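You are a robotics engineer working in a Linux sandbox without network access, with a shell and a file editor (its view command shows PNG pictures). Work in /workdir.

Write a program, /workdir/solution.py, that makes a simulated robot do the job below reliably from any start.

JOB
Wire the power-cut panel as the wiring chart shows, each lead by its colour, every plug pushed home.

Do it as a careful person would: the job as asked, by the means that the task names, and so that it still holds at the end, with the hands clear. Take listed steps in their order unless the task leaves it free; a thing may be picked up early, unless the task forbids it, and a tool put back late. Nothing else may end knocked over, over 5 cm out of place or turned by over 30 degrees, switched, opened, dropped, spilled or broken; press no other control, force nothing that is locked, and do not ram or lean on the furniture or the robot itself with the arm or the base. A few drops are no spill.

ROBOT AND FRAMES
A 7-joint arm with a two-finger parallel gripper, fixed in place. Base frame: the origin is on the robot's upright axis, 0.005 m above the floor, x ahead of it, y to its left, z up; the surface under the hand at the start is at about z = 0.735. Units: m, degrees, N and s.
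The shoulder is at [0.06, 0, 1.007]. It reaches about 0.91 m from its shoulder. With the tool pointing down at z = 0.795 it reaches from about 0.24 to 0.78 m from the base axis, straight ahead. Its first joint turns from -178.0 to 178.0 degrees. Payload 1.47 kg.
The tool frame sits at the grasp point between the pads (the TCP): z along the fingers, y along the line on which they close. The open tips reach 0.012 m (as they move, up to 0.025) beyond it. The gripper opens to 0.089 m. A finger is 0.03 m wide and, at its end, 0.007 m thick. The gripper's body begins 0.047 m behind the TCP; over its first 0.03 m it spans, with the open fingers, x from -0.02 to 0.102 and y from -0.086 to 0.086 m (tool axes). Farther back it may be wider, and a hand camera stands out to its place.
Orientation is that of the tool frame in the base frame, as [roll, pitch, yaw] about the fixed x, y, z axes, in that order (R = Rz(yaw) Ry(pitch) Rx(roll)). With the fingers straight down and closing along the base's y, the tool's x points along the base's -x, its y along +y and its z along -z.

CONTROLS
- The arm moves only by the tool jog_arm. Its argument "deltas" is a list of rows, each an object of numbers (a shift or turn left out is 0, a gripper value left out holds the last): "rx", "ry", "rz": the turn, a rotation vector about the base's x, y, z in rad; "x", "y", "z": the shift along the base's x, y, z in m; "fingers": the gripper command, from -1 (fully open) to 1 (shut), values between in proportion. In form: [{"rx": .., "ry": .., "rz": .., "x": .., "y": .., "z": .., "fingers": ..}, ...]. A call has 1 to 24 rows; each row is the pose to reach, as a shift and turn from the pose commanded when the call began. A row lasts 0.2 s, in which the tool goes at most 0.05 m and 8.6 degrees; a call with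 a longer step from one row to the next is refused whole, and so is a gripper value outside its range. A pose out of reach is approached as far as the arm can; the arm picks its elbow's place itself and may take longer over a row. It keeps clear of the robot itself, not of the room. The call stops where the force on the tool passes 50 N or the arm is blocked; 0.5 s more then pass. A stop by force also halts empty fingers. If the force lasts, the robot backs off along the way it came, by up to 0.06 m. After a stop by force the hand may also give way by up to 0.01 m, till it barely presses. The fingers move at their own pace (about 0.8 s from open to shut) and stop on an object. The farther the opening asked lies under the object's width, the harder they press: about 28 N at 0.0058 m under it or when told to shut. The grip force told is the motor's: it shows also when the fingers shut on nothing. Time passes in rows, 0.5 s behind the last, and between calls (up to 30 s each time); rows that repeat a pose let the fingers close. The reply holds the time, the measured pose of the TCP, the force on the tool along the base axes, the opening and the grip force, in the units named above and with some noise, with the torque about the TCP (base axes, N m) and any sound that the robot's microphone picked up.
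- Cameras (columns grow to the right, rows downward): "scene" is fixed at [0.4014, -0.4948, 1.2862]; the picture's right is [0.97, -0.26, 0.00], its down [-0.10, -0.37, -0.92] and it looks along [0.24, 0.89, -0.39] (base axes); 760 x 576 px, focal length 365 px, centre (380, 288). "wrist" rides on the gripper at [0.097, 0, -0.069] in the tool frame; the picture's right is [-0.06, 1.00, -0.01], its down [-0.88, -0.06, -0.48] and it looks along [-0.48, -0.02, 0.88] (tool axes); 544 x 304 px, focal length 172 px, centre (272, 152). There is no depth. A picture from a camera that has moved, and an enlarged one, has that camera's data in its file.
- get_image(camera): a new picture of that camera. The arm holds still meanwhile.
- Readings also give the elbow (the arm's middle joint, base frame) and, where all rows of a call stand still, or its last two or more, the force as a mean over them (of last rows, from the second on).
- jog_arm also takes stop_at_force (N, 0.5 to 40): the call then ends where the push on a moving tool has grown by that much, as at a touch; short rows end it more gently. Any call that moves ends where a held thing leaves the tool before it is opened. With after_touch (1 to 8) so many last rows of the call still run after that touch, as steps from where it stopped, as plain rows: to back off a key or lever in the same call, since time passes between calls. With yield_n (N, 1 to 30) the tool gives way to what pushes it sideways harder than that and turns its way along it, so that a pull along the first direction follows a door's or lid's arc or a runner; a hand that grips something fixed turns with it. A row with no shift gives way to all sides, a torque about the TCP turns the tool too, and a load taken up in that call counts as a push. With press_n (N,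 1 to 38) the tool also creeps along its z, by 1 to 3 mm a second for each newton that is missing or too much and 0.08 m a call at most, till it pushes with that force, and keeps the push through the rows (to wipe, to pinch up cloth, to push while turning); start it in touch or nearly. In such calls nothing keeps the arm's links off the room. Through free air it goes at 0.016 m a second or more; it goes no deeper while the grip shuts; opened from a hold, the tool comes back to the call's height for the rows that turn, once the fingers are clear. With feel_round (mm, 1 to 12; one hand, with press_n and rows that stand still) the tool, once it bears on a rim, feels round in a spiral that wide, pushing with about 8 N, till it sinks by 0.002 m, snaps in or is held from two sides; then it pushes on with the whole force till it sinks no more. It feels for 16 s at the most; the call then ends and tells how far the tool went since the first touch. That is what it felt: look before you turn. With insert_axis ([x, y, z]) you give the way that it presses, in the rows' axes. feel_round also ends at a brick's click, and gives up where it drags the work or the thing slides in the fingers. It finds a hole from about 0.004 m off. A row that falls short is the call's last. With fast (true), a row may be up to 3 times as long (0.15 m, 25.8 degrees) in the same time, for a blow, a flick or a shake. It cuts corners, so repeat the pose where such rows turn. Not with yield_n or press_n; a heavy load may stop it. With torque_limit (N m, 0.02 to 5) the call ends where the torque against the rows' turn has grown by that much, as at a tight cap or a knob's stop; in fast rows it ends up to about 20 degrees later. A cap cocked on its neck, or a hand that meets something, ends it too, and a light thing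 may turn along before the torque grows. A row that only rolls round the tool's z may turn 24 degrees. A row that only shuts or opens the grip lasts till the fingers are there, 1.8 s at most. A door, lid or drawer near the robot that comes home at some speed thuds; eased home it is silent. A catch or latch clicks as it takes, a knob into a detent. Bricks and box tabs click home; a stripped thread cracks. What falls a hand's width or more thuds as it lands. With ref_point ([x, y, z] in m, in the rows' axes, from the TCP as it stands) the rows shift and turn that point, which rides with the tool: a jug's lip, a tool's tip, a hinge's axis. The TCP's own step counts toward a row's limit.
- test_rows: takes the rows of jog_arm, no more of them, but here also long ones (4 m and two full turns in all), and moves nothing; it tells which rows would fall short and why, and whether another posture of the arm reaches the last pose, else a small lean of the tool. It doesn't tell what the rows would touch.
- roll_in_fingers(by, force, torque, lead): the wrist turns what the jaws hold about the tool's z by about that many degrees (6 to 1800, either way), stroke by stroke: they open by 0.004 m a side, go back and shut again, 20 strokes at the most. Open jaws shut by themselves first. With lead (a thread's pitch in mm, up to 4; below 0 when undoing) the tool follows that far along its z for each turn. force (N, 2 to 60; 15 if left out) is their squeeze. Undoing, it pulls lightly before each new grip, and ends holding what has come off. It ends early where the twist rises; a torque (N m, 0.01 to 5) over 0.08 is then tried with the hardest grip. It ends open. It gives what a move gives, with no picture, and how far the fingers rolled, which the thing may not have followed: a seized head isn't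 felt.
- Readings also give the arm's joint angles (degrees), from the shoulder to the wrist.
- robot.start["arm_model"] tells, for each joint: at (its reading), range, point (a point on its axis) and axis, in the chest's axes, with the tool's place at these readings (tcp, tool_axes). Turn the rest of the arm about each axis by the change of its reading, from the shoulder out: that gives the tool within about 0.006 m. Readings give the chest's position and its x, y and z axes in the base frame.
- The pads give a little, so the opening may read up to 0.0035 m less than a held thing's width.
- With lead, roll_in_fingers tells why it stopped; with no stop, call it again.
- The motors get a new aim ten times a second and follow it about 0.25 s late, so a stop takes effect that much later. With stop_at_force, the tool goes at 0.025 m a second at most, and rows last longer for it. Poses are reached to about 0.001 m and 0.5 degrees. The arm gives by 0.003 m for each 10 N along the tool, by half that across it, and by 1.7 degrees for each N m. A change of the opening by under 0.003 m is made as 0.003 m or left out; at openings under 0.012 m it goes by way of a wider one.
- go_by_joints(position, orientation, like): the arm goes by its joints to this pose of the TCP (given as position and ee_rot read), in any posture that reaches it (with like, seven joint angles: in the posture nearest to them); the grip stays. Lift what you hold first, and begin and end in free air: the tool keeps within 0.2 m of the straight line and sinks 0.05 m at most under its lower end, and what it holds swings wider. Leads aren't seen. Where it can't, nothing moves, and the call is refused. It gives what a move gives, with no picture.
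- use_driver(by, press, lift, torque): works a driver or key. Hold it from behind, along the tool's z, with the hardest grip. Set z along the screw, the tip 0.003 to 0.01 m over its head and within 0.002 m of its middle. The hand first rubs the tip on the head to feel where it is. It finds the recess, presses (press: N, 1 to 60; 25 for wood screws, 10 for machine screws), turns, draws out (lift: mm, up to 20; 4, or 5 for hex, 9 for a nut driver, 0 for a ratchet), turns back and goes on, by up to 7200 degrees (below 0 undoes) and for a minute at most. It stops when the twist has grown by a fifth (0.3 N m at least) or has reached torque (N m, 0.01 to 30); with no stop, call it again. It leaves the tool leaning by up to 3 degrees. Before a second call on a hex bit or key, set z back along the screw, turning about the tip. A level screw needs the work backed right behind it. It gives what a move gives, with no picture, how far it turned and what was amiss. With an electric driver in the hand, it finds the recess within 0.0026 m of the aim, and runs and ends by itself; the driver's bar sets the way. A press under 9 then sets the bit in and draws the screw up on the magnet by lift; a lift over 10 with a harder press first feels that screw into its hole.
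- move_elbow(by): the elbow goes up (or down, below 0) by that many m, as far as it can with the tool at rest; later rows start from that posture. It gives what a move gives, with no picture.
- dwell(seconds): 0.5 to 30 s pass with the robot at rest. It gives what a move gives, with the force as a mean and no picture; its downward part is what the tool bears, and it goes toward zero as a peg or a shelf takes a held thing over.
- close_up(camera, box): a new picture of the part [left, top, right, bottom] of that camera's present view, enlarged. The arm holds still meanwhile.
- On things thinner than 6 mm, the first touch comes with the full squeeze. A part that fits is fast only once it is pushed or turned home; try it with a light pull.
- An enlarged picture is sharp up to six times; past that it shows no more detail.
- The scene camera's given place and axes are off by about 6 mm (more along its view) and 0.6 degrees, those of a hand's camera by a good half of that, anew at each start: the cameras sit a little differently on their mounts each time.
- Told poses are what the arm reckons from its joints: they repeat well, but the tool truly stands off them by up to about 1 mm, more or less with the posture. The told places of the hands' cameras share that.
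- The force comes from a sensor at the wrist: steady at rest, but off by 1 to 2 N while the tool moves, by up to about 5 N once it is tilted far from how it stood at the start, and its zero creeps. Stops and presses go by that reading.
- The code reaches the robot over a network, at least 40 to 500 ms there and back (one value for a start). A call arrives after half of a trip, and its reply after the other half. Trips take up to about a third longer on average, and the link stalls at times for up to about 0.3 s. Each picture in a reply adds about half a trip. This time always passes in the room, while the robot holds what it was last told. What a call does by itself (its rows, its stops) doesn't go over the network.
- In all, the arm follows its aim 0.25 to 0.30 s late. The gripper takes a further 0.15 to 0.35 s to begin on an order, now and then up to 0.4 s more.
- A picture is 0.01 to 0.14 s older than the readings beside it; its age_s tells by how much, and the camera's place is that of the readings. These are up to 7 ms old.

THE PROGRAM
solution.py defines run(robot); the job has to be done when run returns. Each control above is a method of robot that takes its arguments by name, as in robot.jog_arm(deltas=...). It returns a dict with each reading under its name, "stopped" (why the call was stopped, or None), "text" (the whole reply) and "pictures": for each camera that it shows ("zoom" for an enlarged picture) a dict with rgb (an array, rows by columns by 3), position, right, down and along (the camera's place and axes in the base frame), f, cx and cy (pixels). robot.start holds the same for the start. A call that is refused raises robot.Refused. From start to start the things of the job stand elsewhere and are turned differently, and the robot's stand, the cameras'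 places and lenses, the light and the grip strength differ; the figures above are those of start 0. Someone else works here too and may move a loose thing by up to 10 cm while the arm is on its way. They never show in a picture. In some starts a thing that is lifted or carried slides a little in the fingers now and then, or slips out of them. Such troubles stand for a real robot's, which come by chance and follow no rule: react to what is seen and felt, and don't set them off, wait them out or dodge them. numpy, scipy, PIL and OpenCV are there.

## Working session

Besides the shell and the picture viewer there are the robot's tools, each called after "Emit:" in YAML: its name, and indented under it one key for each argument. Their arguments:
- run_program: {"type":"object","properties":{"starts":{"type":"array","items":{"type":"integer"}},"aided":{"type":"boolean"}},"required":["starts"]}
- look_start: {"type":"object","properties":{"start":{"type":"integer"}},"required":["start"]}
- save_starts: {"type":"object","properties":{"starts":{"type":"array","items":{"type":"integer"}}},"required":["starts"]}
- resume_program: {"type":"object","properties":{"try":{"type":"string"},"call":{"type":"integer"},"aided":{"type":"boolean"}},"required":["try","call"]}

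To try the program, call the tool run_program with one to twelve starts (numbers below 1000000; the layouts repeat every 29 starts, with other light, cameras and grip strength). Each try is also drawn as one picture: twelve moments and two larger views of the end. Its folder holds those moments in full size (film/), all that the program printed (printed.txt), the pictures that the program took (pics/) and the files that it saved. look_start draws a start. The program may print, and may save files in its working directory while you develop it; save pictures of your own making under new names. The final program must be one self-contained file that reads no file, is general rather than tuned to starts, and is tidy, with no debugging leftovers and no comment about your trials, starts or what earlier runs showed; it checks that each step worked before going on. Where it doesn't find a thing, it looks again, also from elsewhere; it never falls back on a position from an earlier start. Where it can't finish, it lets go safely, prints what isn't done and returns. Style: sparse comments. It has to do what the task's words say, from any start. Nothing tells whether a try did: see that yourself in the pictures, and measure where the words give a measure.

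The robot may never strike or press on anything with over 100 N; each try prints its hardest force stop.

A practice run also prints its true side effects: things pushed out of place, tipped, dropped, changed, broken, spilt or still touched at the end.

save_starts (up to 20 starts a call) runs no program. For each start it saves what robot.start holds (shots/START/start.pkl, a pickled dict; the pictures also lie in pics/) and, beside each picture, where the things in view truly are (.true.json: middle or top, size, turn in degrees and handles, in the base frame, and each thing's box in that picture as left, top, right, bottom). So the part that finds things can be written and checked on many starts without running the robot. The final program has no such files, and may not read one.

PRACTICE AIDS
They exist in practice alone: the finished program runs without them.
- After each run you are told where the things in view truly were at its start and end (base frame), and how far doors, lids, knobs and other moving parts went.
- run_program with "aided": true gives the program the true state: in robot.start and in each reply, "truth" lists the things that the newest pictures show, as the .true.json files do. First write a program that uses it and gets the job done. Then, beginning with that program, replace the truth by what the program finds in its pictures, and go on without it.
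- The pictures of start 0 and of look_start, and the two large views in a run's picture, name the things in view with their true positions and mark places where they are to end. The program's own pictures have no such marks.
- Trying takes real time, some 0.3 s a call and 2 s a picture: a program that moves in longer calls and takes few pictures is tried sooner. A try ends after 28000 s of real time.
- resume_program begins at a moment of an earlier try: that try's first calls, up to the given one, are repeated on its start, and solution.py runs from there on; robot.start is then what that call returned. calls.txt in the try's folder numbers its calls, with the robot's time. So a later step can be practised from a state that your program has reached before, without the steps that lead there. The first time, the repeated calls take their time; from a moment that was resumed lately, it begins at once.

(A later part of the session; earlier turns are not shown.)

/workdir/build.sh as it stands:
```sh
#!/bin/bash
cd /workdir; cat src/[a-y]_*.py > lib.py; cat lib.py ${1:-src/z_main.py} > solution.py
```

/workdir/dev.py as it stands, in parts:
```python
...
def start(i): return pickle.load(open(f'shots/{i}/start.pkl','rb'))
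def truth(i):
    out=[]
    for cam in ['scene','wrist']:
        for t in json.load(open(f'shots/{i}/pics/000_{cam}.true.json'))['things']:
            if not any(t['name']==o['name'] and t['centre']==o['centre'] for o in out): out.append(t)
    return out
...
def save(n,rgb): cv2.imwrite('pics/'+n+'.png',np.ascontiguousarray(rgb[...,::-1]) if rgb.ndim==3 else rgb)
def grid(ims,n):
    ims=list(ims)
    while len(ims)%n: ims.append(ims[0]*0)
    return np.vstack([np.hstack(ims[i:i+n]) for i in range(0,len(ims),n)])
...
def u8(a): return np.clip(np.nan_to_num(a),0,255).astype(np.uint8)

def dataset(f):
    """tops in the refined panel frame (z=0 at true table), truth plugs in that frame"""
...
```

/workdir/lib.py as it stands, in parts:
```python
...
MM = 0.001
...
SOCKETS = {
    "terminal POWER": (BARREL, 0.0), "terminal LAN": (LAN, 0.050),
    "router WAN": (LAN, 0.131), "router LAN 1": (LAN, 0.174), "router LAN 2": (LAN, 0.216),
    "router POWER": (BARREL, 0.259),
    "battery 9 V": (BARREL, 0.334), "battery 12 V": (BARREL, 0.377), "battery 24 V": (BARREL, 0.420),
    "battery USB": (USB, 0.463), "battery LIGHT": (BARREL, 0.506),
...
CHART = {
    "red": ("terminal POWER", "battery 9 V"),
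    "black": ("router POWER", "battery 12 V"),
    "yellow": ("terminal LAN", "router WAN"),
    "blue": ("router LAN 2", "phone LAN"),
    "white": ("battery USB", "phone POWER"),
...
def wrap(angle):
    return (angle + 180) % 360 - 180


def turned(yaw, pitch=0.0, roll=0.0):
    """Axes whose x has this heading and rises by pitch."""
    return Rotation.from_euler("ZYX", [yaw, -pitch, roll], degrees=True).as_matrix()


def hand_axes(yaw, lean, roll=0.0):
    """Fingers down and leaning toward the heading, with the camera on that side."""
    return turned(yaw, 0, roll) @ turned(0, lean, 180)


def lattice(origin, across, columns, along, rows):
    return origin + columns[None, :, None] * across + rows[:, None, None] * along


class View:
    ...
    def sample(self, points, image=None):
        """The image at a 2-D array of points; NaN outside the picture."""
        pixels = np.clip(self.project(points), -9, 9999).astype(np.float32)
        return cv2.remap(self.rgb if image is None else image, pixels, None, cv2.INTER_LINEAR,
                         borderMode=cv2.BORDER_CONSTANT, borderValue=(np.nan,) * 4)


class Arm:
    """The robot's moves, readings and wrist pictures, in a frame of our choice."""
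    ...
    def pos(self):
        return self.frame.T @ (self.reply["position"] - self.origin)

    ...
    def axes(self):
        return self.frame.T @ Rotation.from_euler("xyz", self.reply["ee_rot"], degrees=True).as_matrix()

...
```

View /workdir/pics/m1.png

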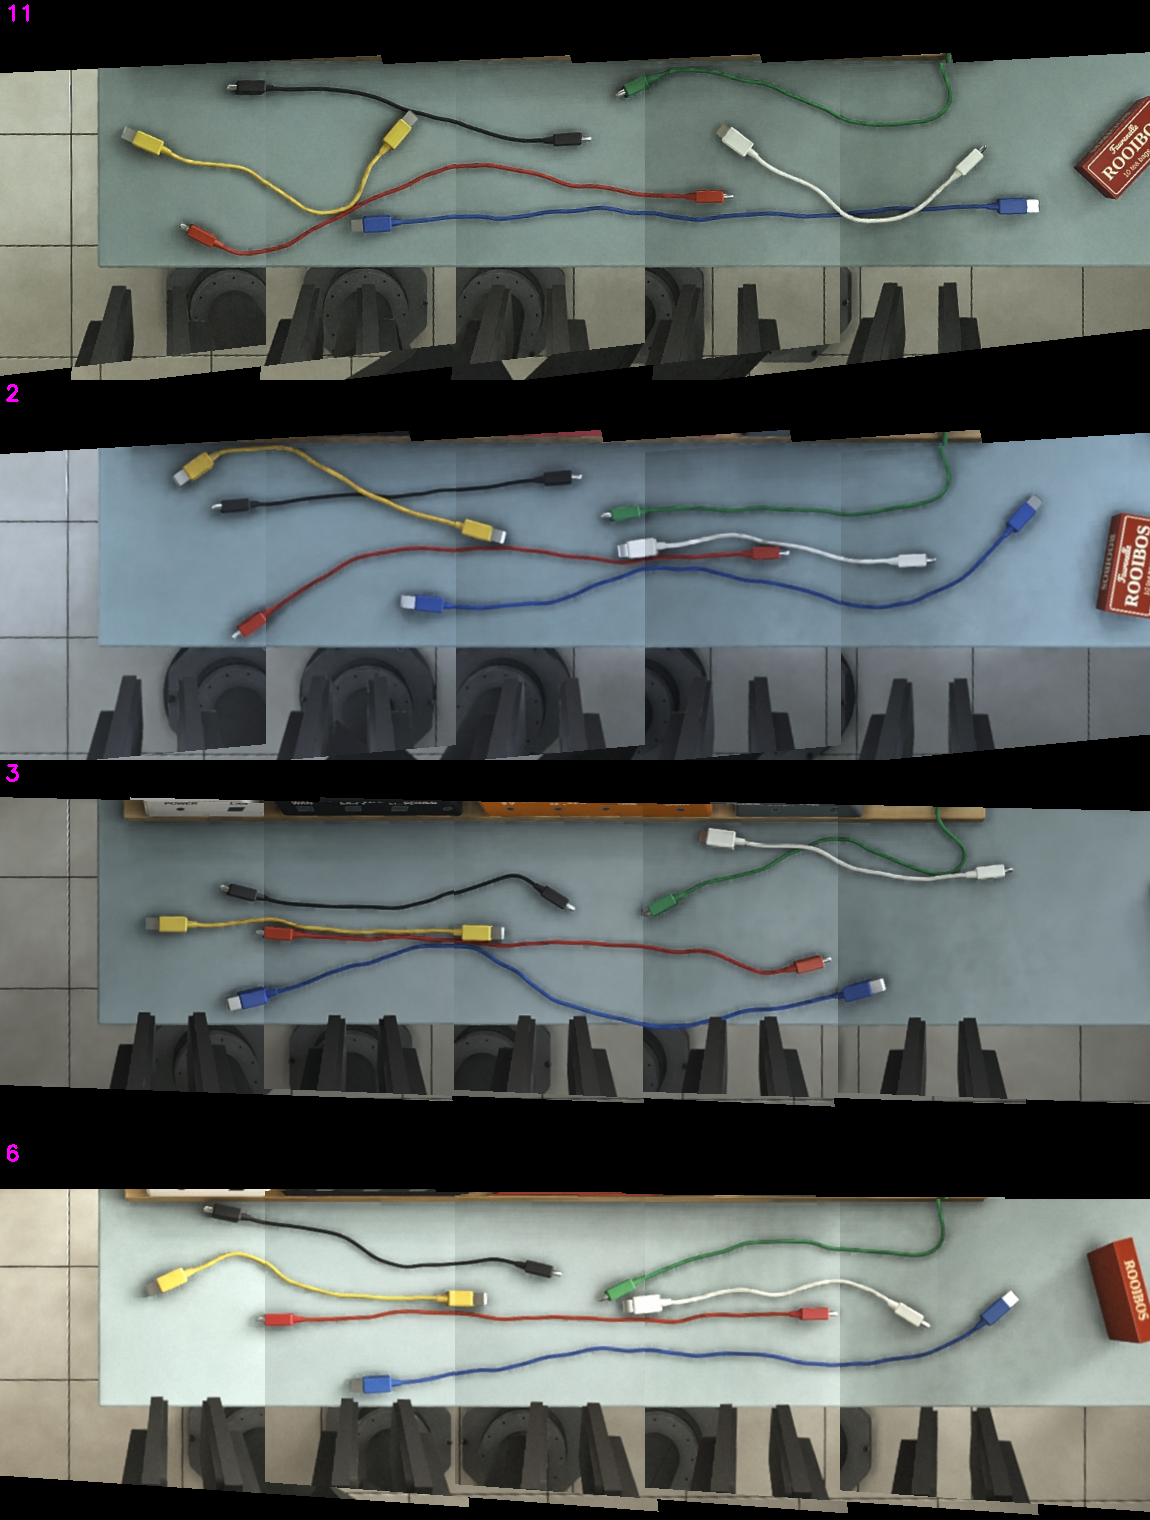

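View /workdir/pics/m2.png

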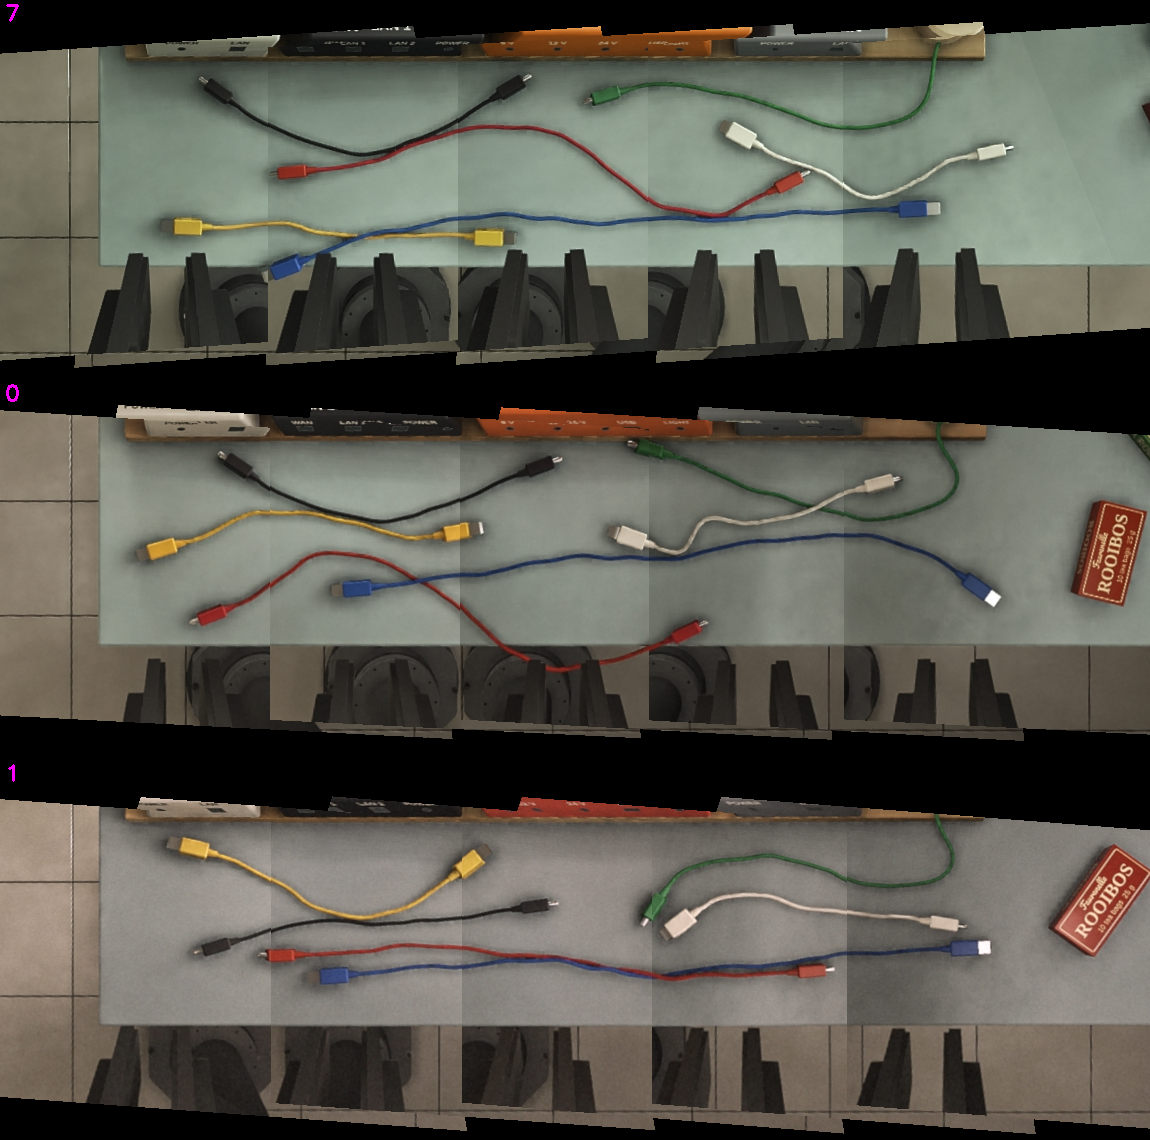

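View /workdir/pics/m3.png

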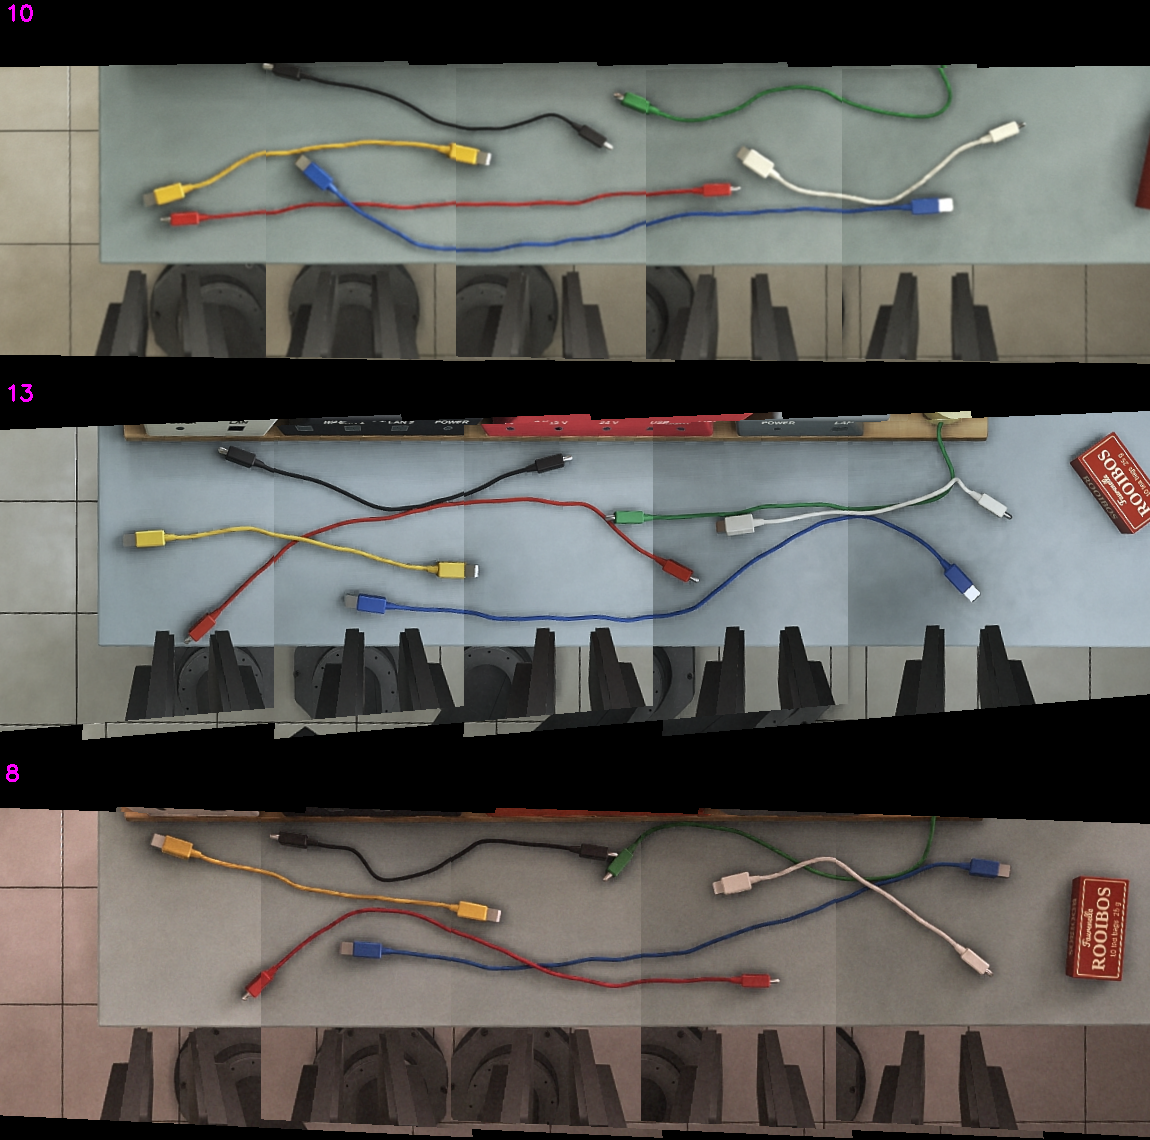

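```bash
cd /workdir && cat > t5.py <<'EOF'
import dev,pickle,numpy as np
from lib import *
class R: pass
for k in range(29):
    r=R();r.start=dev.start(k);a=Arm(r);c=a.camera
    if k==0:
        print(r.start['arm_model']); print(r.start.keys())
    m=r.start['arm_model']
    pitch=np.degrees(np.arctan2(-c.axes[0,2],c.axes[2,2]));half=np.degrees(np.arctan(152/c.f))
    fing=np.degrees(np.arctan2(c.pos[0]-0.015,0.025-c.pos[2]))
    sh=np.array([0.06,0,1.007]);need=[]
    for t in dev.truth(k):
        if 'plug' in t['name']:
            P=np.array(t['centre'])+[0,0,0.022];y=t['yaw']+90
            az=np.degrees(np.arctan2(P[1],P[0]-0.06))
            d=[np.linalg.norm(P-0.3*hand_axes(y,l)[:,2]-sh) for l in (0,10,20,30)]
            if d[0]>0.70 or abs(wrap(y-az))>135: need.append((t['name'][:3],int(wrap(y-az)),np.round(d,2).tolist()))
    print(k,np.round(c.pos,3),'pitch %.0f half %.0f finger %.0f range %.0f'%(pitch,half,fing,fing-pitch+half),need)
EOF
python t5.py
```

```text
{'at': [54.77, 0.68, 3.48, 110.03, -0.05, 69.19, -121.66], 'range': [[-175.0, 175.0], [-116.0, 118.0], [-175.0, 175.0], [-3.0, 181.0], [-175.0, 175.0], [-95.0, 178.0], [-175.0, 175.0]], 'point': [[0.06, 0.0, 0.0], [0.06, 0.0, 0.0], [0.062, 0.0029, 0.293], [0.0896, 0.0475, 0.2924], [0.2726, 0.3432, 0.2437], [0.2726, 0.3432, 0.2437], [0.3127, 0.408, 0.1468]], 'axis': [[0.0, 0.0, 1.0], [-0.8169, 0.5768, 0.0], [0.0069, 0.0097, 0.9999], [-0.8504, 0.5262, 0.0007], [0.4919, 0.7955, -0.3537], [-0.8505, 0.5259, -0.0001], [0.001, 0.0014, -1.0]], 'slides': [False, False, False, False, False, False, False], 'tcp': [0.3128, 0.4082, -0.003], 'tool_axes': [[-1.0, 0.0013, -0.001], [0.0013, 1.0, 0.0014], [0.001, 0.0014, -1.0]]}
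dict_keys(['stopped', 'text', 't', 'position', 'ee_rot', 'wrist_force', 'torque', 'opening', 'grip_force', 'joint angles', 'elbow', 'chest position', 'chest axes', 'pictures', 'arm_model'])
0 [ 0.095  0.    -0.07 ] pitch 29 half 42 finger 40 range 53 []
1 [ 0.084  0.005 -0.065] pitch 35 half 44 finger 38 range 47 [('blu', -28, [0.74, 0.7, 0.65, 0.61]), ('whi', 168, [0.54, 0.59, 0.64, 0.68]), ('whi', -42, [0.74, 0.7, 0.66, 0.63])]
2 [ 0.088  0.005 -0.064] pitch 28 half 43 finger 39 range 54 [('blu', 11, [0.75, 0.7, 0.65, 0.61])]
3 [ 0.09  -0.001 -0.068] pitch 31 half 47 finger 39 range 54 [('whi', -34, [0.82, 0.78, 0.74, 0.7])]
4 [ 0.092 -0.002 -0.068] pitch 32 half 43 finger 40 range 51 []
5 [ 0.094  0.003 -0.069] pitch 31 half 43 finger 40 range 52 []
6 [ 0.085 -0.004 -0.065] pitch 28 half 43 finger 38 range 53 []
7 [ 0.084  0.003 -0.066] pitch 29 half 45 finger 37 range 53 [('whi', -32, [0.72, 0.68, 0.64, 0.6])]
8 [ 0.085 -0.001 -0.069] pitch 31 half 43 finger 37 range 48 [('blu', -56, [0.75, 0.72, 0.7, 0.68])]
9 [ 0.087  0.006 -0.064] pitch 35 half 41 finger 39 range 46 [('whi', -16, [0.72, 0.67, 0.63, 0.58])]
10 [ 0.093  0.005 -0.069] pitch 36 half 46 finger 40 range 50 [('blu', -35, [0.7, 0.66, 0.62, 0.58]), ('whi', -17, [0.81, 0.76, 0.71, 0.66])]
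11 [ 0.091  0.005 -0.065] pitch 31 half 43 finger 40 range 53 [('blu', -33, [0.71, 0.66, 0.62, 0.58])]
12 [ 0.085  0.    -0.066] pitch 34 half 45 finger 37 range 48 [('red', -35, [0.71, 0.67, 0.63, 0.59]), ('whi', -90, [0.74, 0.74, 0.75, 0.75])]
13 [ 0.082 -0.001 -0.063] pitch 28 half 45 finger 37 range 54 [('blu', -80, [0.73, 0.73, 0.72, 0.72]), ('whi', 137, [0.6, 0.64, 0.68, 0.72]), ('whi', 25, [0.8, 0.75, 0.71, 0.67])]
14 [ 0.087  0.002 -0.064] pitch 35 half 41 finger 39 range 45 []
15 [ 0.092 -0.005 -0.067] pitch 27 half 47 finger 40 range 60 [('whi', 142, [0.55, 0.59, 0.63, 0.67])]
16 [ 0.081 -0.    -0.064] pitch 30 half 44 finger 37 range 50 []
17 [ 0.084  0.006 -0.063] pitch 27 half 47 finger 38 range 57 [('blu', -26, [0.77, 0.72, 0.68, 0.64])]
18 [ 0.083 -0.003 -0.064] pitch 34 half 47 finger 37 range 50 [('whi', 139, [0.51, 0.55, 0.59, 0.63])]
19 [ 0.085 -0.003 -0.066] pitch 31 half 47 finger 37 range 53 [('blu', -30, [0.77, 0.73, 0.69, 0.65]), ('whi', 157, [0.59, 0.64, 0.69, 0.73]), ('whi', -40, [0.77, 0.73, 0.69, 0.66])]
20 [ 0.088 -0.004 -0.067] pitch 36 half 46 finger 38 range 48 [('whi', -35, [0.77, 0.73, 0.69, 0.65])]
21 [ 0.084 -0.004 -0.065] pitch 32 half 47 finger 37 range 52 [('blu', -48, [0.72, 0.69, 0.66, 0.63]), ('whi', -22, [0.84, 0.79, 0.74, 0.7])]
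22 [ 0.087  0.001 -0.068] pitch 35 half 43 finger 38 range 46 [('whi', 137, [0.42, 0.46, 0.5, 0.54])]
23 [ 0.09   0.003 -0.064] pitch 33 half 44 finger 40 range 51 [('whi', 138, [0.56, 0.59, 0.63, 0.67]), ('whi', -11, [0.79, 0.74, 0.69, 0.64]), ('gre', 168, [0.51, 0.56, 0.61, 0.65])]
24 [ 0.091 -0.006 -0.068] pitch 31 half 41 finger 39 range 50 [('whi', -46, [0.73, 0.7, 0.67, 0.64])]
25 [ 0.093  0.006 -0.068] pitch 31 half 47 finger 40 range 56 [('blu', -38, [0.75, 0.71, 0.67, 0.64]), ('whi', 156, [0.56, 0.61, 0.66, 0.7]), ('whi', -5, [0.81, 0.76, 0.71, 0.66])]
26 [ 0.085  0.005 -0.067] pitch 30 half 44 finger 37 range 51 [('blu', -62, [0.7, 0.68, 0.66, 0.64]), ('whi', -30, [0.72, 0.67, 0.63, 0.59])]
27 [ 0.093 -0.006 -0.069] pitch 26 half 45 finger 40 range 58 [('whi', 155, [0.54, 0.59, 0.63, 0.68])]
28 [ 0.085 -0.004 -0.069] pitch 31 half 41 finger 37 range 47 [('whi', -22, [0.73, 0.68, 0.63, 0.59])]
```

```bash
cd /workdir && cat > t6.py <<'EOF'
import dev,pickle,numpy as np,glob,cv2
from lib import *
def against_table(view,points):
    log=np.log(view.sample(points)+12)
    small,where=log[::4,::4],points[::4,::4]
    on=np.isfinite(small[...,0])&(abs(where[...,1]+0.1)<0.095)&(where[...,0]>-0.07)
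    table=np.median(small[on],0);small=np.nan_to_num(small)
    for _ in range(3):
        w=(on*np.exp(-((small-table)**2).sum(2)/0.06)+1e-6).astype(np.float32)
        table=cv2.GaussianBlur(np.where(w[...,None]>1e-5,small,table).astype(np.float32)*w[...,None],None,7)/cv2.GaussianBlur(w,None,7)[...,None]
    return np.nan_to_num(log-cv2.resize(table,log.shape[1::-1]))
rows={}
ims=[]
for f in sorted(glob.glob('runs/00[89]*/data.pkl')):
    k,tops,pl,sh=dev.dataset(f)
    pts=lattice(np.array([-0.12,0.01,0.008]),X,np.arange(0,1.04,0.001),-Y,np.arange(0,0.26,0.001))
    S=np.array([against_table(v,pts) for v in tops]);D=np.array([abs(pts[...,0]-v.pos[0]) for v in tops])
    m=np.take_along_axis(S,D.argmin(0)[None,...,None],0)[0]
    ims.append(dev.u8(np.exp(m)*128))
    for c,p,y,s in pl:
        i,j=int((0.01-p[1])*1000),int((p[0]+0.12)*1000)
        if i<3 or j<3 or i>255: print(k,c,p);continue
        r=np.median(m[i-2:i+3,j-2:j+3].reshape(-1,3),0)
        a,b=r[0]-(r[1]+r[2])/2,(r[1]-r[2])*0.866
        rows.setdefault(c,[]).append((k,round(float(r.mean()),2),round(float(np.hypot(a,b)),2),int(np.degrees(np.arctan2(b,a)))))
for c in rows: print(c,rows[c])
dev.save('m1',dev.grid(ims[:5],1));dev.save('m2',dev.grid(ims[5:],1))
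EOF
python t6.py
```

```text
red [(11, -0.58, 1.15, 12), (11, -0.47, 1.07, 13), (2, -0.58, 1.07, 7), (2, -0.44, 0.96, 7), (3, -0.5, 1.12, 13), (3, -0.29, 0.81, 11), (6, -0.72, 1.08, 3), (6, -0.49, 0.8, 2), (7, -0.71, 1.2, 7), (7, -0.52, 0.97, 6), (0, -0.7, 1.14, 0), (0, -0.65, 1.12, -1), (1, -0.5, 1.03, 9), (1, -0.25, 0.68, 8), (10, -0.53, 1.23, 4), (10, -0.43, 1.15, 4), (13, -0.66, 1.08, 9), (13, -0.69, 1.17, 10), (8, -0.55, 0.94, 0), (8, -0.49, 0.91, 0)]
black [(11, -0.96, 0.09, 0), (11, -0.88, 0.1, 2), (2, -0.92, 0.11, -1), (2, -0.98, 0.14, 3), (3, -0.77, 0.09, 3), (3, -0.88, 0.09, 1), (6, -1.23, 0.09, 8), (6, -1.17, 0.08, -4), (7, -1.12, 0.09, -18), (7, -1.23, 0.1, -14), (0, -1.1, 0.09, -16), (0, -1.23, 0.14, -5), (1, -1.0, 0.07, -8), (1, -1.01, 0.08, -6), (10, -1.09, 0.11, 4), (10, -0.83, 0.09, 1), (13, -1.06, 0.09, 17), (13, -1.18, 0.13, 11), (8, -1.01, 0.1, -20), (8, -1.0, 0.11, -27)]
yellow [(11, 0.08, 0.93, 49), (11, 0.07, 0.91, 50), (2, -0.07, 0.95, 45), (2, 0.08, 1.0, 46), (3, 0.11, 0.86, 48), (3, 0.1, 0.89, 49), (6, -0.11, 0.78, 52), (6, -0.08, 0.82, 49), (7, -0.13, 0.99, 47), (7, -0.11, 1.0, 49), (0, -0.12, 1.1, 45), (0, -0.05, 0.98, 45), (1, 0.02, 0.8, 48), (1, 0.14, 0.81, 49), (10, 0.01, 1.12, 49), (10, 0.03, 1.16, 49), (13, -0.09, 0.95, 50), (13, -0.06, 0.74, 50), (8, -0.1, 0.78, 40), (8, 0.1, 0.81, 44)]
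blue [(11, -0.36, 0.66, -132), (11, -0.26, 0.52, -131), (2, -0.42, 0.62, -134), (2, -0.42, 0.63, -134), (3, -0.31, 0.57, -133), (3, -0.39, 0.57, -133), (6, -0.55, 0.71, -143), (6, -0.43, 0.54, -136), (7, -0.6, 0.81, -139), (7, -0.59, 0.7, -137), (0, -0.6, 0.79, -141), (0, -0.41, 0.53, -136), (1, -0.42, 0.64, -138), (1, -0.24, 0.43, -132), (10, -0.41, 0.87, -142), (10, -0.31, 0.65, -138), (13, -0.49, 0.67, -138), (13, -0.48, 0.55, -135), (8, -0.49, 0.68, -140), (8, -0.43, 0.59, -138)]
white [(11, 0.51, 0.09, 9), (11, 0.48, 0.09, 10), (2, 0.5, 0.13, 15), (2, 0.47, 0.14, 17), (3, 0.47, 0.1, 21), (3, 0.46, 0.09, 20), (6, 0.27, 0.05, -43), (6, 0.33, 0.07, 13), (7, 0.36, 0.09, 1), (7, 0.32, 0.08, 2), (0, 0.35, 0.09, 11), (0, 0.49, 0.14, 17), (1, 0.52, 0.09, 18), (1, 0.51, 0.1, 22), (10, 0.5, 0.1, 19), (10, 0.45, 0.1, 19), (13, 0.26, 0.11, 27), (13, 0.29, 0.08, 25), (8, 0.5, 0.11, 11), (8, 0.46, 0.08, 2)]
```

View /workdir/pics/m1.png

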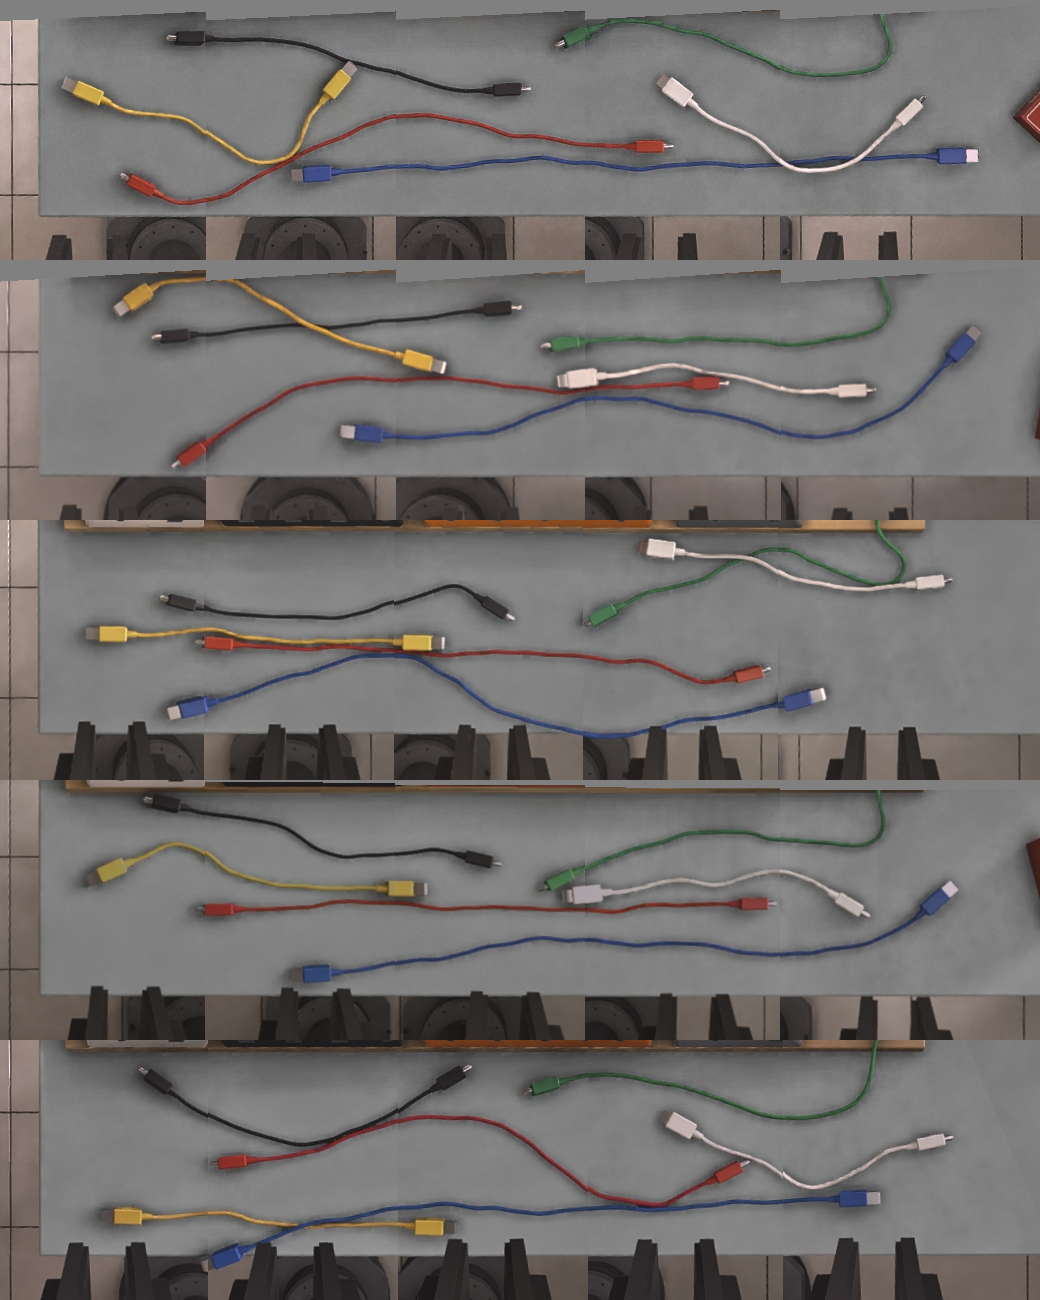

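```bash
cd /workdir && cat > src/c_leads.py <<'EOF'
# ---------------------------------------------------------------- the leads

Plug = namedtuple("Plug", "colour pos yaw width score")
HUES = {"red": 6, "yellow": 48, "green": 125, "blue": -137}


def ramp(value, low, high):
    return np.clip((value - low) / (high - low), 0, 1)


def tint_masks(contrast):
    """How much each pixel looks like each lead, from its log ratio to the table's colour."""
    light = contrast.mean(2)
    chroma = contrast @ np.exp(2j * np.pi * np.arange(3) / 3)
    plain = ramp(abs(chroma), 0.42, 0.25)
    masks = {colour: ramp(abs(chroma), 0.18, 0.42) * ramp(abs(wrap(np.angle(chroma, deg=True) - hue)), *reach)
             for (colour, hue), reach in zip(HUES.items(), ((25, 17), (25, 17), (40, 25), (40, 25)))}
    masks.update(white=plain * ramp(light, 0.06, 0.2), black=plain * ramp(light, -0.4, -0.72))
    return masks


def against_table(view, points):
    """The view's log ratio to the bare table, whose shading is followed smoothly."""
    log = np.log(view.sample(points) + 12)
    coarse, where = np.nan_to_num(log[::4, ::4]), points[::4, ::4]
    bare = coarse.any(2) & (abs(where[..., 1] + 0.1) < 0.095) & (where[..., 0] > -0.07)
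    if not bare.any():
        return np.zeros_like(log)
    table = np.median(coarse[bare], 0)
    for _ in range(3):
        weight = (bare * np.exp(-((coarse - table) ** 2).sum(2) / 0.04))[..., None]
        table = table + (ndimage.gaussian_filter(weight * (coarse - table), (7, 7, 0))
                         / (ndimage.gaussian_filter(weight, (7, 7, 0)) + 0.01))
    return np.nan_to_num(log - cv2.resize(table, log.shape[1::-1]))


class TableMap:
    """The leads in a part of the table, seen from above, a millimetre to the cell."""

    def __init__(self, views, low, high):
        self.corner = np.array([low[0], low[1], 8 * MM])
        points = lattice(self.corner, X, np.arange(0, high[0] - low[0], MM), Y, np.arange(0, high[1] - low[1], MM))
        offsets = abs(np.array([points[0, :, 0] - view.pos[0] for view in views]))
        contrast = np.zeros(points.shape)
        for view, offset in zip(views, offsets):
            own = offset == offsets.min(0)
            wider = ndimage.maximum_filter1d(own, 61)
            contrast[:, own] = against_table(view, points[:, wider])[:, own[wider]]
        contrast[points[..., 1] > -2 * MM] = 0
        self.points, self.contrast = points, contrast
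        self.masks = {colour: cv2.GaussianBlur(mask, None, 0.7) for colour, mask in tint_masks(contrast).items()}

    def read(self, mask, poses, along, across):
        """The mask at points given along and across each of the poses (x, y, yaw)."""
        poses = np.reshape(poses, (-1, 3))
        spots = (poses[:, :1] + 1j * poses[:, 1:2] - complex(*self.corner[:2])
                 + np.exp(1j * np.radians(poses[:, 2:])) * np.add.outer(along, 1j * np.array(across)).ravel()) / MM
        values = ndimage.map_coordinates(mask, [spots.imag, spots.real], order=1)
        return values.reshape(len(poses), len(along), len(across))

    def likeness(self, colour, poses, width):
        """How well a plug's body, with the cord behind it, fits at each pose."""
        def mean(along, across):
            return self.read(self.masks[colour], poses, np.multiply(along, MM), across).mean((1, 2))

        length, cord = np.linspace(-12.5, 12.5, 8), np.arange(18, 32, 4)
        inner, outer = np.array([-1, 1]) * (width / 2 - 1.2 * MM), np.array([-1, 1]) * (width / 2 + 1.5 * MM)
        return (0.6 * (mean(length, [*inner, 0]) - mean(length, outer))
                + 0.25 * (mean([-13, 13], inner) - mean([-15.7, 15.7], inner))
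                + 0.15 * (mean(-cord, [0]) - mean(cord, [0])))

    def fit(self, colour, pose, width):
        for size in (2, 1, 1, 0.5, 0.25):
            poses = pose + size * np.mgrid[-1:2, -1:2, -1:2].reshape(3, -1).T * [MM, MM, 3]
            scores = self.likeness(colour, poses, width)
            pose = poses[scores.argmax()]
        return Plug(colour, np.r_[pose[:2], 0], 90 + wrap(pose[2] - 90), width, scores.max())

    def plugs(self, colour):
        """The plugs of a colour, the clearest first."""
        mask = self.masks[colour]
        spots = self.points[::2, ::2][(cv2.blur(mask, (9, 9)) - cv2.blur(mask, (35, 35)))[::2, ::2] > 0.33]
        poses = np.array([(x, y, yaw) for x, y, _ in spots for yaw in range(0, 360, 12)]).reshape(-1, 3)
        widths = {SOCKETS[socket][0].width for socket in CHART[colour]}
        scores = np.max([self.likeness(colour, poses, width) for width in widths], 0)
        found = []
        while len(found) < 5 and (scores > 0.35).any():
            pose = poses[scores.argmax()]
            found.append(max((self.fit(colour, pose, width) for width in widths), key=lambda plug: plug.score))
            scores[np.linalg.norm(poses[:, :2] - pose[:2], axis=1) < 0.014] = 0
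        return sorted((plug for plug in found if plug.score > 0.45), key=lambda plug: -plug.score)


EOF
./build.sh src/z_collect.py; cat > t7.py <<'EOF'
import dev,pickle,numpy as np,glob,cv2,time
from lib import *
for f in sorted(glob.glob('runs/00[89]*/data.pkl')):
    k,tops,pl,sh=dev.dataset(f)
    t=time.time();m=TableMap(tops,(-0.12,-0.25),(0.92,0.0));t1=time.time()-t
    s=''
    for c in CHART:
        for p in m.plugs(c):
            tr=[q for q in pl if q[0]==c and np.linalg.norm((q[1]-p.pos)[:2])<0.02]
            if tr:
                d=turned(tr[0][2]).T@(p.pos-tr[0][1])*1000
                s+=' %s%d %.2f(%.1f %.1f %.0f)'%(c[:3],p.width*1000+.5,p.score,d[0],d[1],wrap(p.yaw-tr[0][2]))
            else: s+=' %s%d %.2f[%.2f %.2f %.0f]'%(c[:3].upper(),p.width*1000+.5,p.score,*p.pos[:2],p.yaw)
    print(k,'%.1f %.1f'%(t1,time.time()-t),s)
EOF
python t7.py
```

```text
11 0.1 0.4  red12 0.83(0.4 0.7 -0) red12 0.74(0.3 -0.1 1) red12 0.52(-15.6 1.7 169) red12 0.51(-15.5 0.9 171) RED12 0.47[0.91 -0.11 134] bla12 0.85(0.4 0.9 1) BLA12 0.64[0.67 -0.24 268] BLA12 0.53[0.77 -0.24 -86] BLA12 0.53[0.57 -0.24 95] bla12 0.52(-16.4 -1.3 -167) yel15 0.77(1.0 0.6 -1) yel15 0.76(0.6 -1.2 1) yel15 0.48(-13.3 -1.0 -166) yel15 0.48(-14.5 -2.7 -169) yel15 0.45(10.7 -1.2 2) blu15 0.88(1.5 -0.2 -0) blu15 0.83(-0.3 0.1 -0) blu15 0.48(-14.1 -2.4 -164) blu15 0.47(-16.6 2.3 163) whi17 0.89(-0.5 -0.4 -1) whi12 0.87(1.7 -0.1 -1) whi12 0.57(8.8 -0.0 2) WHI17 0.54[-0.09 -0.02 92] whi12 0.51(-13.7 1.6 168) GRE12 0.56[0.46 -0.03 203]
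2 0.1 0.4  red12 0.76(0.7 0.9 -0) red12 0.57(-0.0 -0.6 -0) red12 0.50(-15.8 -0.7 -170) red12 0.50(-17.0 0.1 168) bla12 0.68(-1.1 -0.4 -0) bla12 0.66(1.4 0.3 -0) BLA12 0.54[0.67 -0.24 -86] BLA12 0.54[0.08 -0.24 -90] BLA12 0.52[0.47 -0.24 -90] yel15 0.67(-0.7 -0.4 -0) yel15 0.60(-0.7 -1.5 -5) yel15 0.46(-16.0 -2.0 -164) blu15 0.86(-0.6 1.1 -1) blu15 0.81(-0.5 -0.2 0) blu15 0.55(7.0 0.8 -2) blu15 0.49(-16.9 -1.2 -165) blu15 0.45(-16.6 -3.0 -163) whi12 0.81(-0.6 1.2 1) whi17 0.64(9.1 -1.0 -8) whi17 0.57(-8.3 -0.7 -175) WHI12 0.54[-0.10 -0.02 4] whi12 0.51(-16.7 -0.8 -170) GRE12 0.62[0.44 -0.07 187]
3 0.1 0.4  red12 0.78(0.6 0.3 -2) red12 0.70(-0.3 -1.2 -1) red12 0.50(-15.3 2.0 168) RED12 0.49[0.12 -0.12 -13] bla12 0.80(0.4 0.5 -0) bla12 0.79(1.1 -0.1 0) BLA12 0.55[0.58 -0.23 -90] BLA12 0.54[0.29 -0.21 180] BLA12 0.53[0.53 -0.21 82] yel15 0.79(-0.5 -1.1 1) yel15 0.68(2.3 0.6 -2) yel15 0.47(-15.7 -3.1 -167) yel15 0.47(-14.0 2.9 163) blu15 0.80(1.3 -1.1 -2) blu15 0.75(-1.7 -1.4 1) blu15 0.46(-12.6 -2.7 -169) blu15 0.46(-16.9 0.4 164) whi17 0.85(-2.4 0.5 -2) whi12 0.82(1.8 -1.5 0) whi12 0.56(-7.9 -0.6 175) whi12 0.54(11.4 -1.6 0) whi17 0.53(6.0 0.3 2) GRE12 0.67[0.48 -0.08 208]
6 0.1 0.3  red12 0.85(0.7 -0.4 -0) red12 0.83(0.4 0.6 1) RED12 0.66[0.91 -0.06 98] red12 0.54(-10.9 -0.3 -171) red12 0.53(-15.0 1.2 169) bla12 0.78(-0.9 -0.7 0) BLA12 0.65[0.82 -0.24 1] BLA12 0.62[0.73 -0.24 178] BLA12 0.54[0.07 -0.21 0] BLA12 0.53[0.48 -0.21 181] yel15 0.80(0.9 0.4 -1) yel15 0.79(-0.3 -0.2 0) yel15 0.49(-15.5 -1.9 -166) yel15 0.47(-15.1 -1.2 -167) yel15 0.46(9.0 -0.1 -1) blu15 0.82(-0.8 -0.3 -1) blu15 0.78(0.0 -0.1 1) blu15 0.47(-16.4 2.8 162) whi12 0.79(0.9 0.3 -2) whi17 0.77(-0.7 0.3 -1) whi12 0.57(9.9 0.6 1) whi17 0.51(-10.3 -0.2 -174) whi12 0.50(-15.2 -1.1 -169) GRE12 0.67[0.44 -0.09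 206]
7 0.1 0.4  red12 0.81(-0.0 -0.3 0) red12 0.81(-0.1 -0.7 -0) red12 0.53(-16.0 -1.7 -172) red12 0.50(-16.2 -2.1 -171) red12 0.49(9.8 -0.2 -0) BLA12 0.58[0.08 -0.24 -89] BLA12 0.55[0.78 -0.23 -90] BLA12 0.55[0.67 -0.24 -90] BLA12 0.53[0.48 -0.21 181] BLA12 0.52[0.28 -0.22 83] yel15 0.68(-1.1 0.4 2) yel15 0.62(-1.0 -1.7 -4) blu15 0.84(-1.1 -0.3 -1) blu15 0.75(0.6 -0.2 1) blu15 0.50(-16.5 -2.5 -162) whi17 0.81(-0.7 0.2 -1) whi12 0.75(0.7 -0.4 -1) WHI12 0.51[0.26 -0.20 2] whi12 0.51(10.9 -0.4 1) WHI17 0.46[0.23 -0.20 180] GRE12 0.63[0.42 -0.04 196]
0 0.1 0.4  red12 0.71(-0.5 -1.1 -0) red12 0.71(1.1 0.6 -1) RED12 0.69[0.91 -0.08 85] RED12 0.52[0.34 -0.21 -26] red12 0.50(-14.3 -0.2 -171) bla12 0.56(1.2 -0.4 -1) BLA12 0.55[0.08 -0.24 -90] BLA12 0.54[0.55 -0.24 -88] BLA12 0.54[0.67 -0.24 -90] BLA12 0.53[0.69 -0.23 -86] yel15 0.76(1.0 0.9 1) yel15 0.75(-1.0 -0.9 -1) yel15 0.49(-16.6 1.3 163) yel15 0.49(-14.8 -0.8 -165) blu15 0.84(-0.3 -0.6 0) blu15 0.83(-0.2 1.2 -1) blu15 0.52(7.7 -0.6 2) blu15 0.48(-16.1 -1.4 -165) blu15 0.48(-15.6 -2.9 -163) whi12 0.82(0.3 1.2 1) whi17 0.74(-1.4 -0.8 -1) whi12 0.56(8.8 1.2 1) whi12 0.56(-10.1 2.2 175) whi17 0.46(-13.2 -4.0 -163) GRE12 0.73[0.47 -0.01 164] GRE12 0.46[0.49 -0.01 -3]
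1 0.1 0.3  red12 0.82(-0.7 0.2 -1) red12 0.77(-0.7 0.9 -0) red12 0.53(-16.4 2.1 172) RED12 0.50[0.90 -0.12 -28] red12 0.49(-12.5 -0.5 -172) bla12 0.84(-0.9 -0.6 -0) bla12 0.81(1.2 0.6 -0) BLA12 0.68[0.40 -0.24 -1] BLA12 0.63[-0.07 -0.24 182] BLA12 0.53[0.57 -0.22 93] yel15 0.69(0.5 1.4 -3) yel15 0.57(-0.7 0.5 2) yel15 0.45(-15.6 -0.0 -171) blu15 0.84(0.2 1.0 -0) blu15 0.71(-2.3 0.4 -1) blu15 0.46(-13.4 3.4 163) whi17 0.86(-0.1 0.7 -1) whi12 0.82(-1.0 -0.1 0) whi12 0.55(8.6 -0.0 -1) whi12 0.53(-14.9 -2.1 -166) whi17 0.48(-11.8 0.2 -175) GRE12 0.63[0.47 -0.09 236]
10 0.1 0.4  red12 0.78(0.6 0.2 -1) red12 0.70(-1.0 -0.4 0) red12 0.50(-17.3 -0.9 -172) red12 0.49(-17.1 -1.6 -169) bla12 0.78(-1.2 -1.8 0) bla12 0.59(-11.7 1.6 -170) bla12 0.56(-1.3 4.2 11) BLA12 0.55[0.08 -0.24 -90] BLA12 0.49[0.23 -0.24 -75] yel15 0.66(-0.2 0.9 -0) yel15 0.64(2.4 -0.6 -1) yel15 0.51(-14.3 1.1 165) yel15 0.48(-15.0 1.9 165) YEL15 0.46[0.26 -0.09 180] blu15 0.81(-0.4 -0.2 2) blu15 0.79(-0.7 0.5 0) blu15 0.46(-15.9 -2.9 -165) blu15 0.45(-17.3 3.0 164) whi17 0.88(0.3 -0.1 -0) whi12 0.85(0.6 1.4 0) WHI12 0.53[-0.09 -0.02 92] whi12 0.51(-16.1 3.2 168) whi17 0.48(-14.2 -0.9 -173) GRE12 0.79[0.46 -0.04 158] GRE12 0.51[0.45 -0.04 159] GRE12 0.51[0.47 -0.05 -11]
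13 0.1 0.4  red12 0.76(1.8 1.2 0) red12 0.70(-0.1 -1.1 0) red12 0.53(-14.1 0.1 -174) RED12 0.48[0.90 -0.02 218] red12 0.48(-16.0 0.1 170) bla12 0.64(2.5 0.1 -0) BLA12 0.55[0.80 -0.23 -90] BLA12 0.55[0.55 -0.20 82] BLA12 0.55[0.09 -0.24 -90] BLA12 0.54[-0.02 -0.20 83] yel15 0.81(0.4 -1.4 -0) yel15 0.78(1.2 0.6 -0) yel15 0.49(-13.8 -0.7 -168) yel15 0.49(9.5 -1.6 -0) yel15 0.48(-15.9 0.8 162) blu15 0.87(0.6 0.6 -0) blu15 0.82(0.2 -1.1 0) blu15 0.48(-15.5 3.6 163) blu15 0.46(-16.6 -3.9 -161) whi17 0.80(-2.6 0.1 -1) whi12 0.79(1.2 -2.4 -94) whi12 0.48(1.1 7.1 94) GRE12 0.76[0.45 -0.08 180] GRE12 0.48[0.46 -0.08 -13]
8 0.1 0.4  red12 0.78(0.5 0.3 -1) red12 0.65(-1.4 -0.6 -3) red12 0.51(-18.4 1.5 168) red12 0.50(-15.8 1.9 169) RED12 0.47[0.89 -0.14 265] BLA12 0.55[0.66 -0.24 -90] BLA12 0.54[0.07 -0.21 0] BLA12 0.52[0.68 -0.24 -65] BLA12 0.51[0.73 -0.22 81] BLA12 0.50[-0.04 -0.22 76] yel15 0.76(-0.0 0.1 -1) yel15 0.63(-1.2 -0.7 -1) yel15 0.48(-15.1 2.0 163) yel15 0.46(8.6 -0.1 -3) blu15 0.85(-1.4 0.2 -0) blu15 0.82(-0.8 -0.2 1) blu15 0.53(6.9 0.0 -1) blu15 0.47(-18.0 -2.3 -163) whi12 0.85(0.7 -0.4 0) whi17 0.78(-0.8 0.2 -0) whi17 0.57(8.9 1.0 4) whi12 0.57(9.1 -0.4 2) whi12 0.52(-10.2 0.3 172) GRE12 0.52[0.44 -0.04 229]
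```

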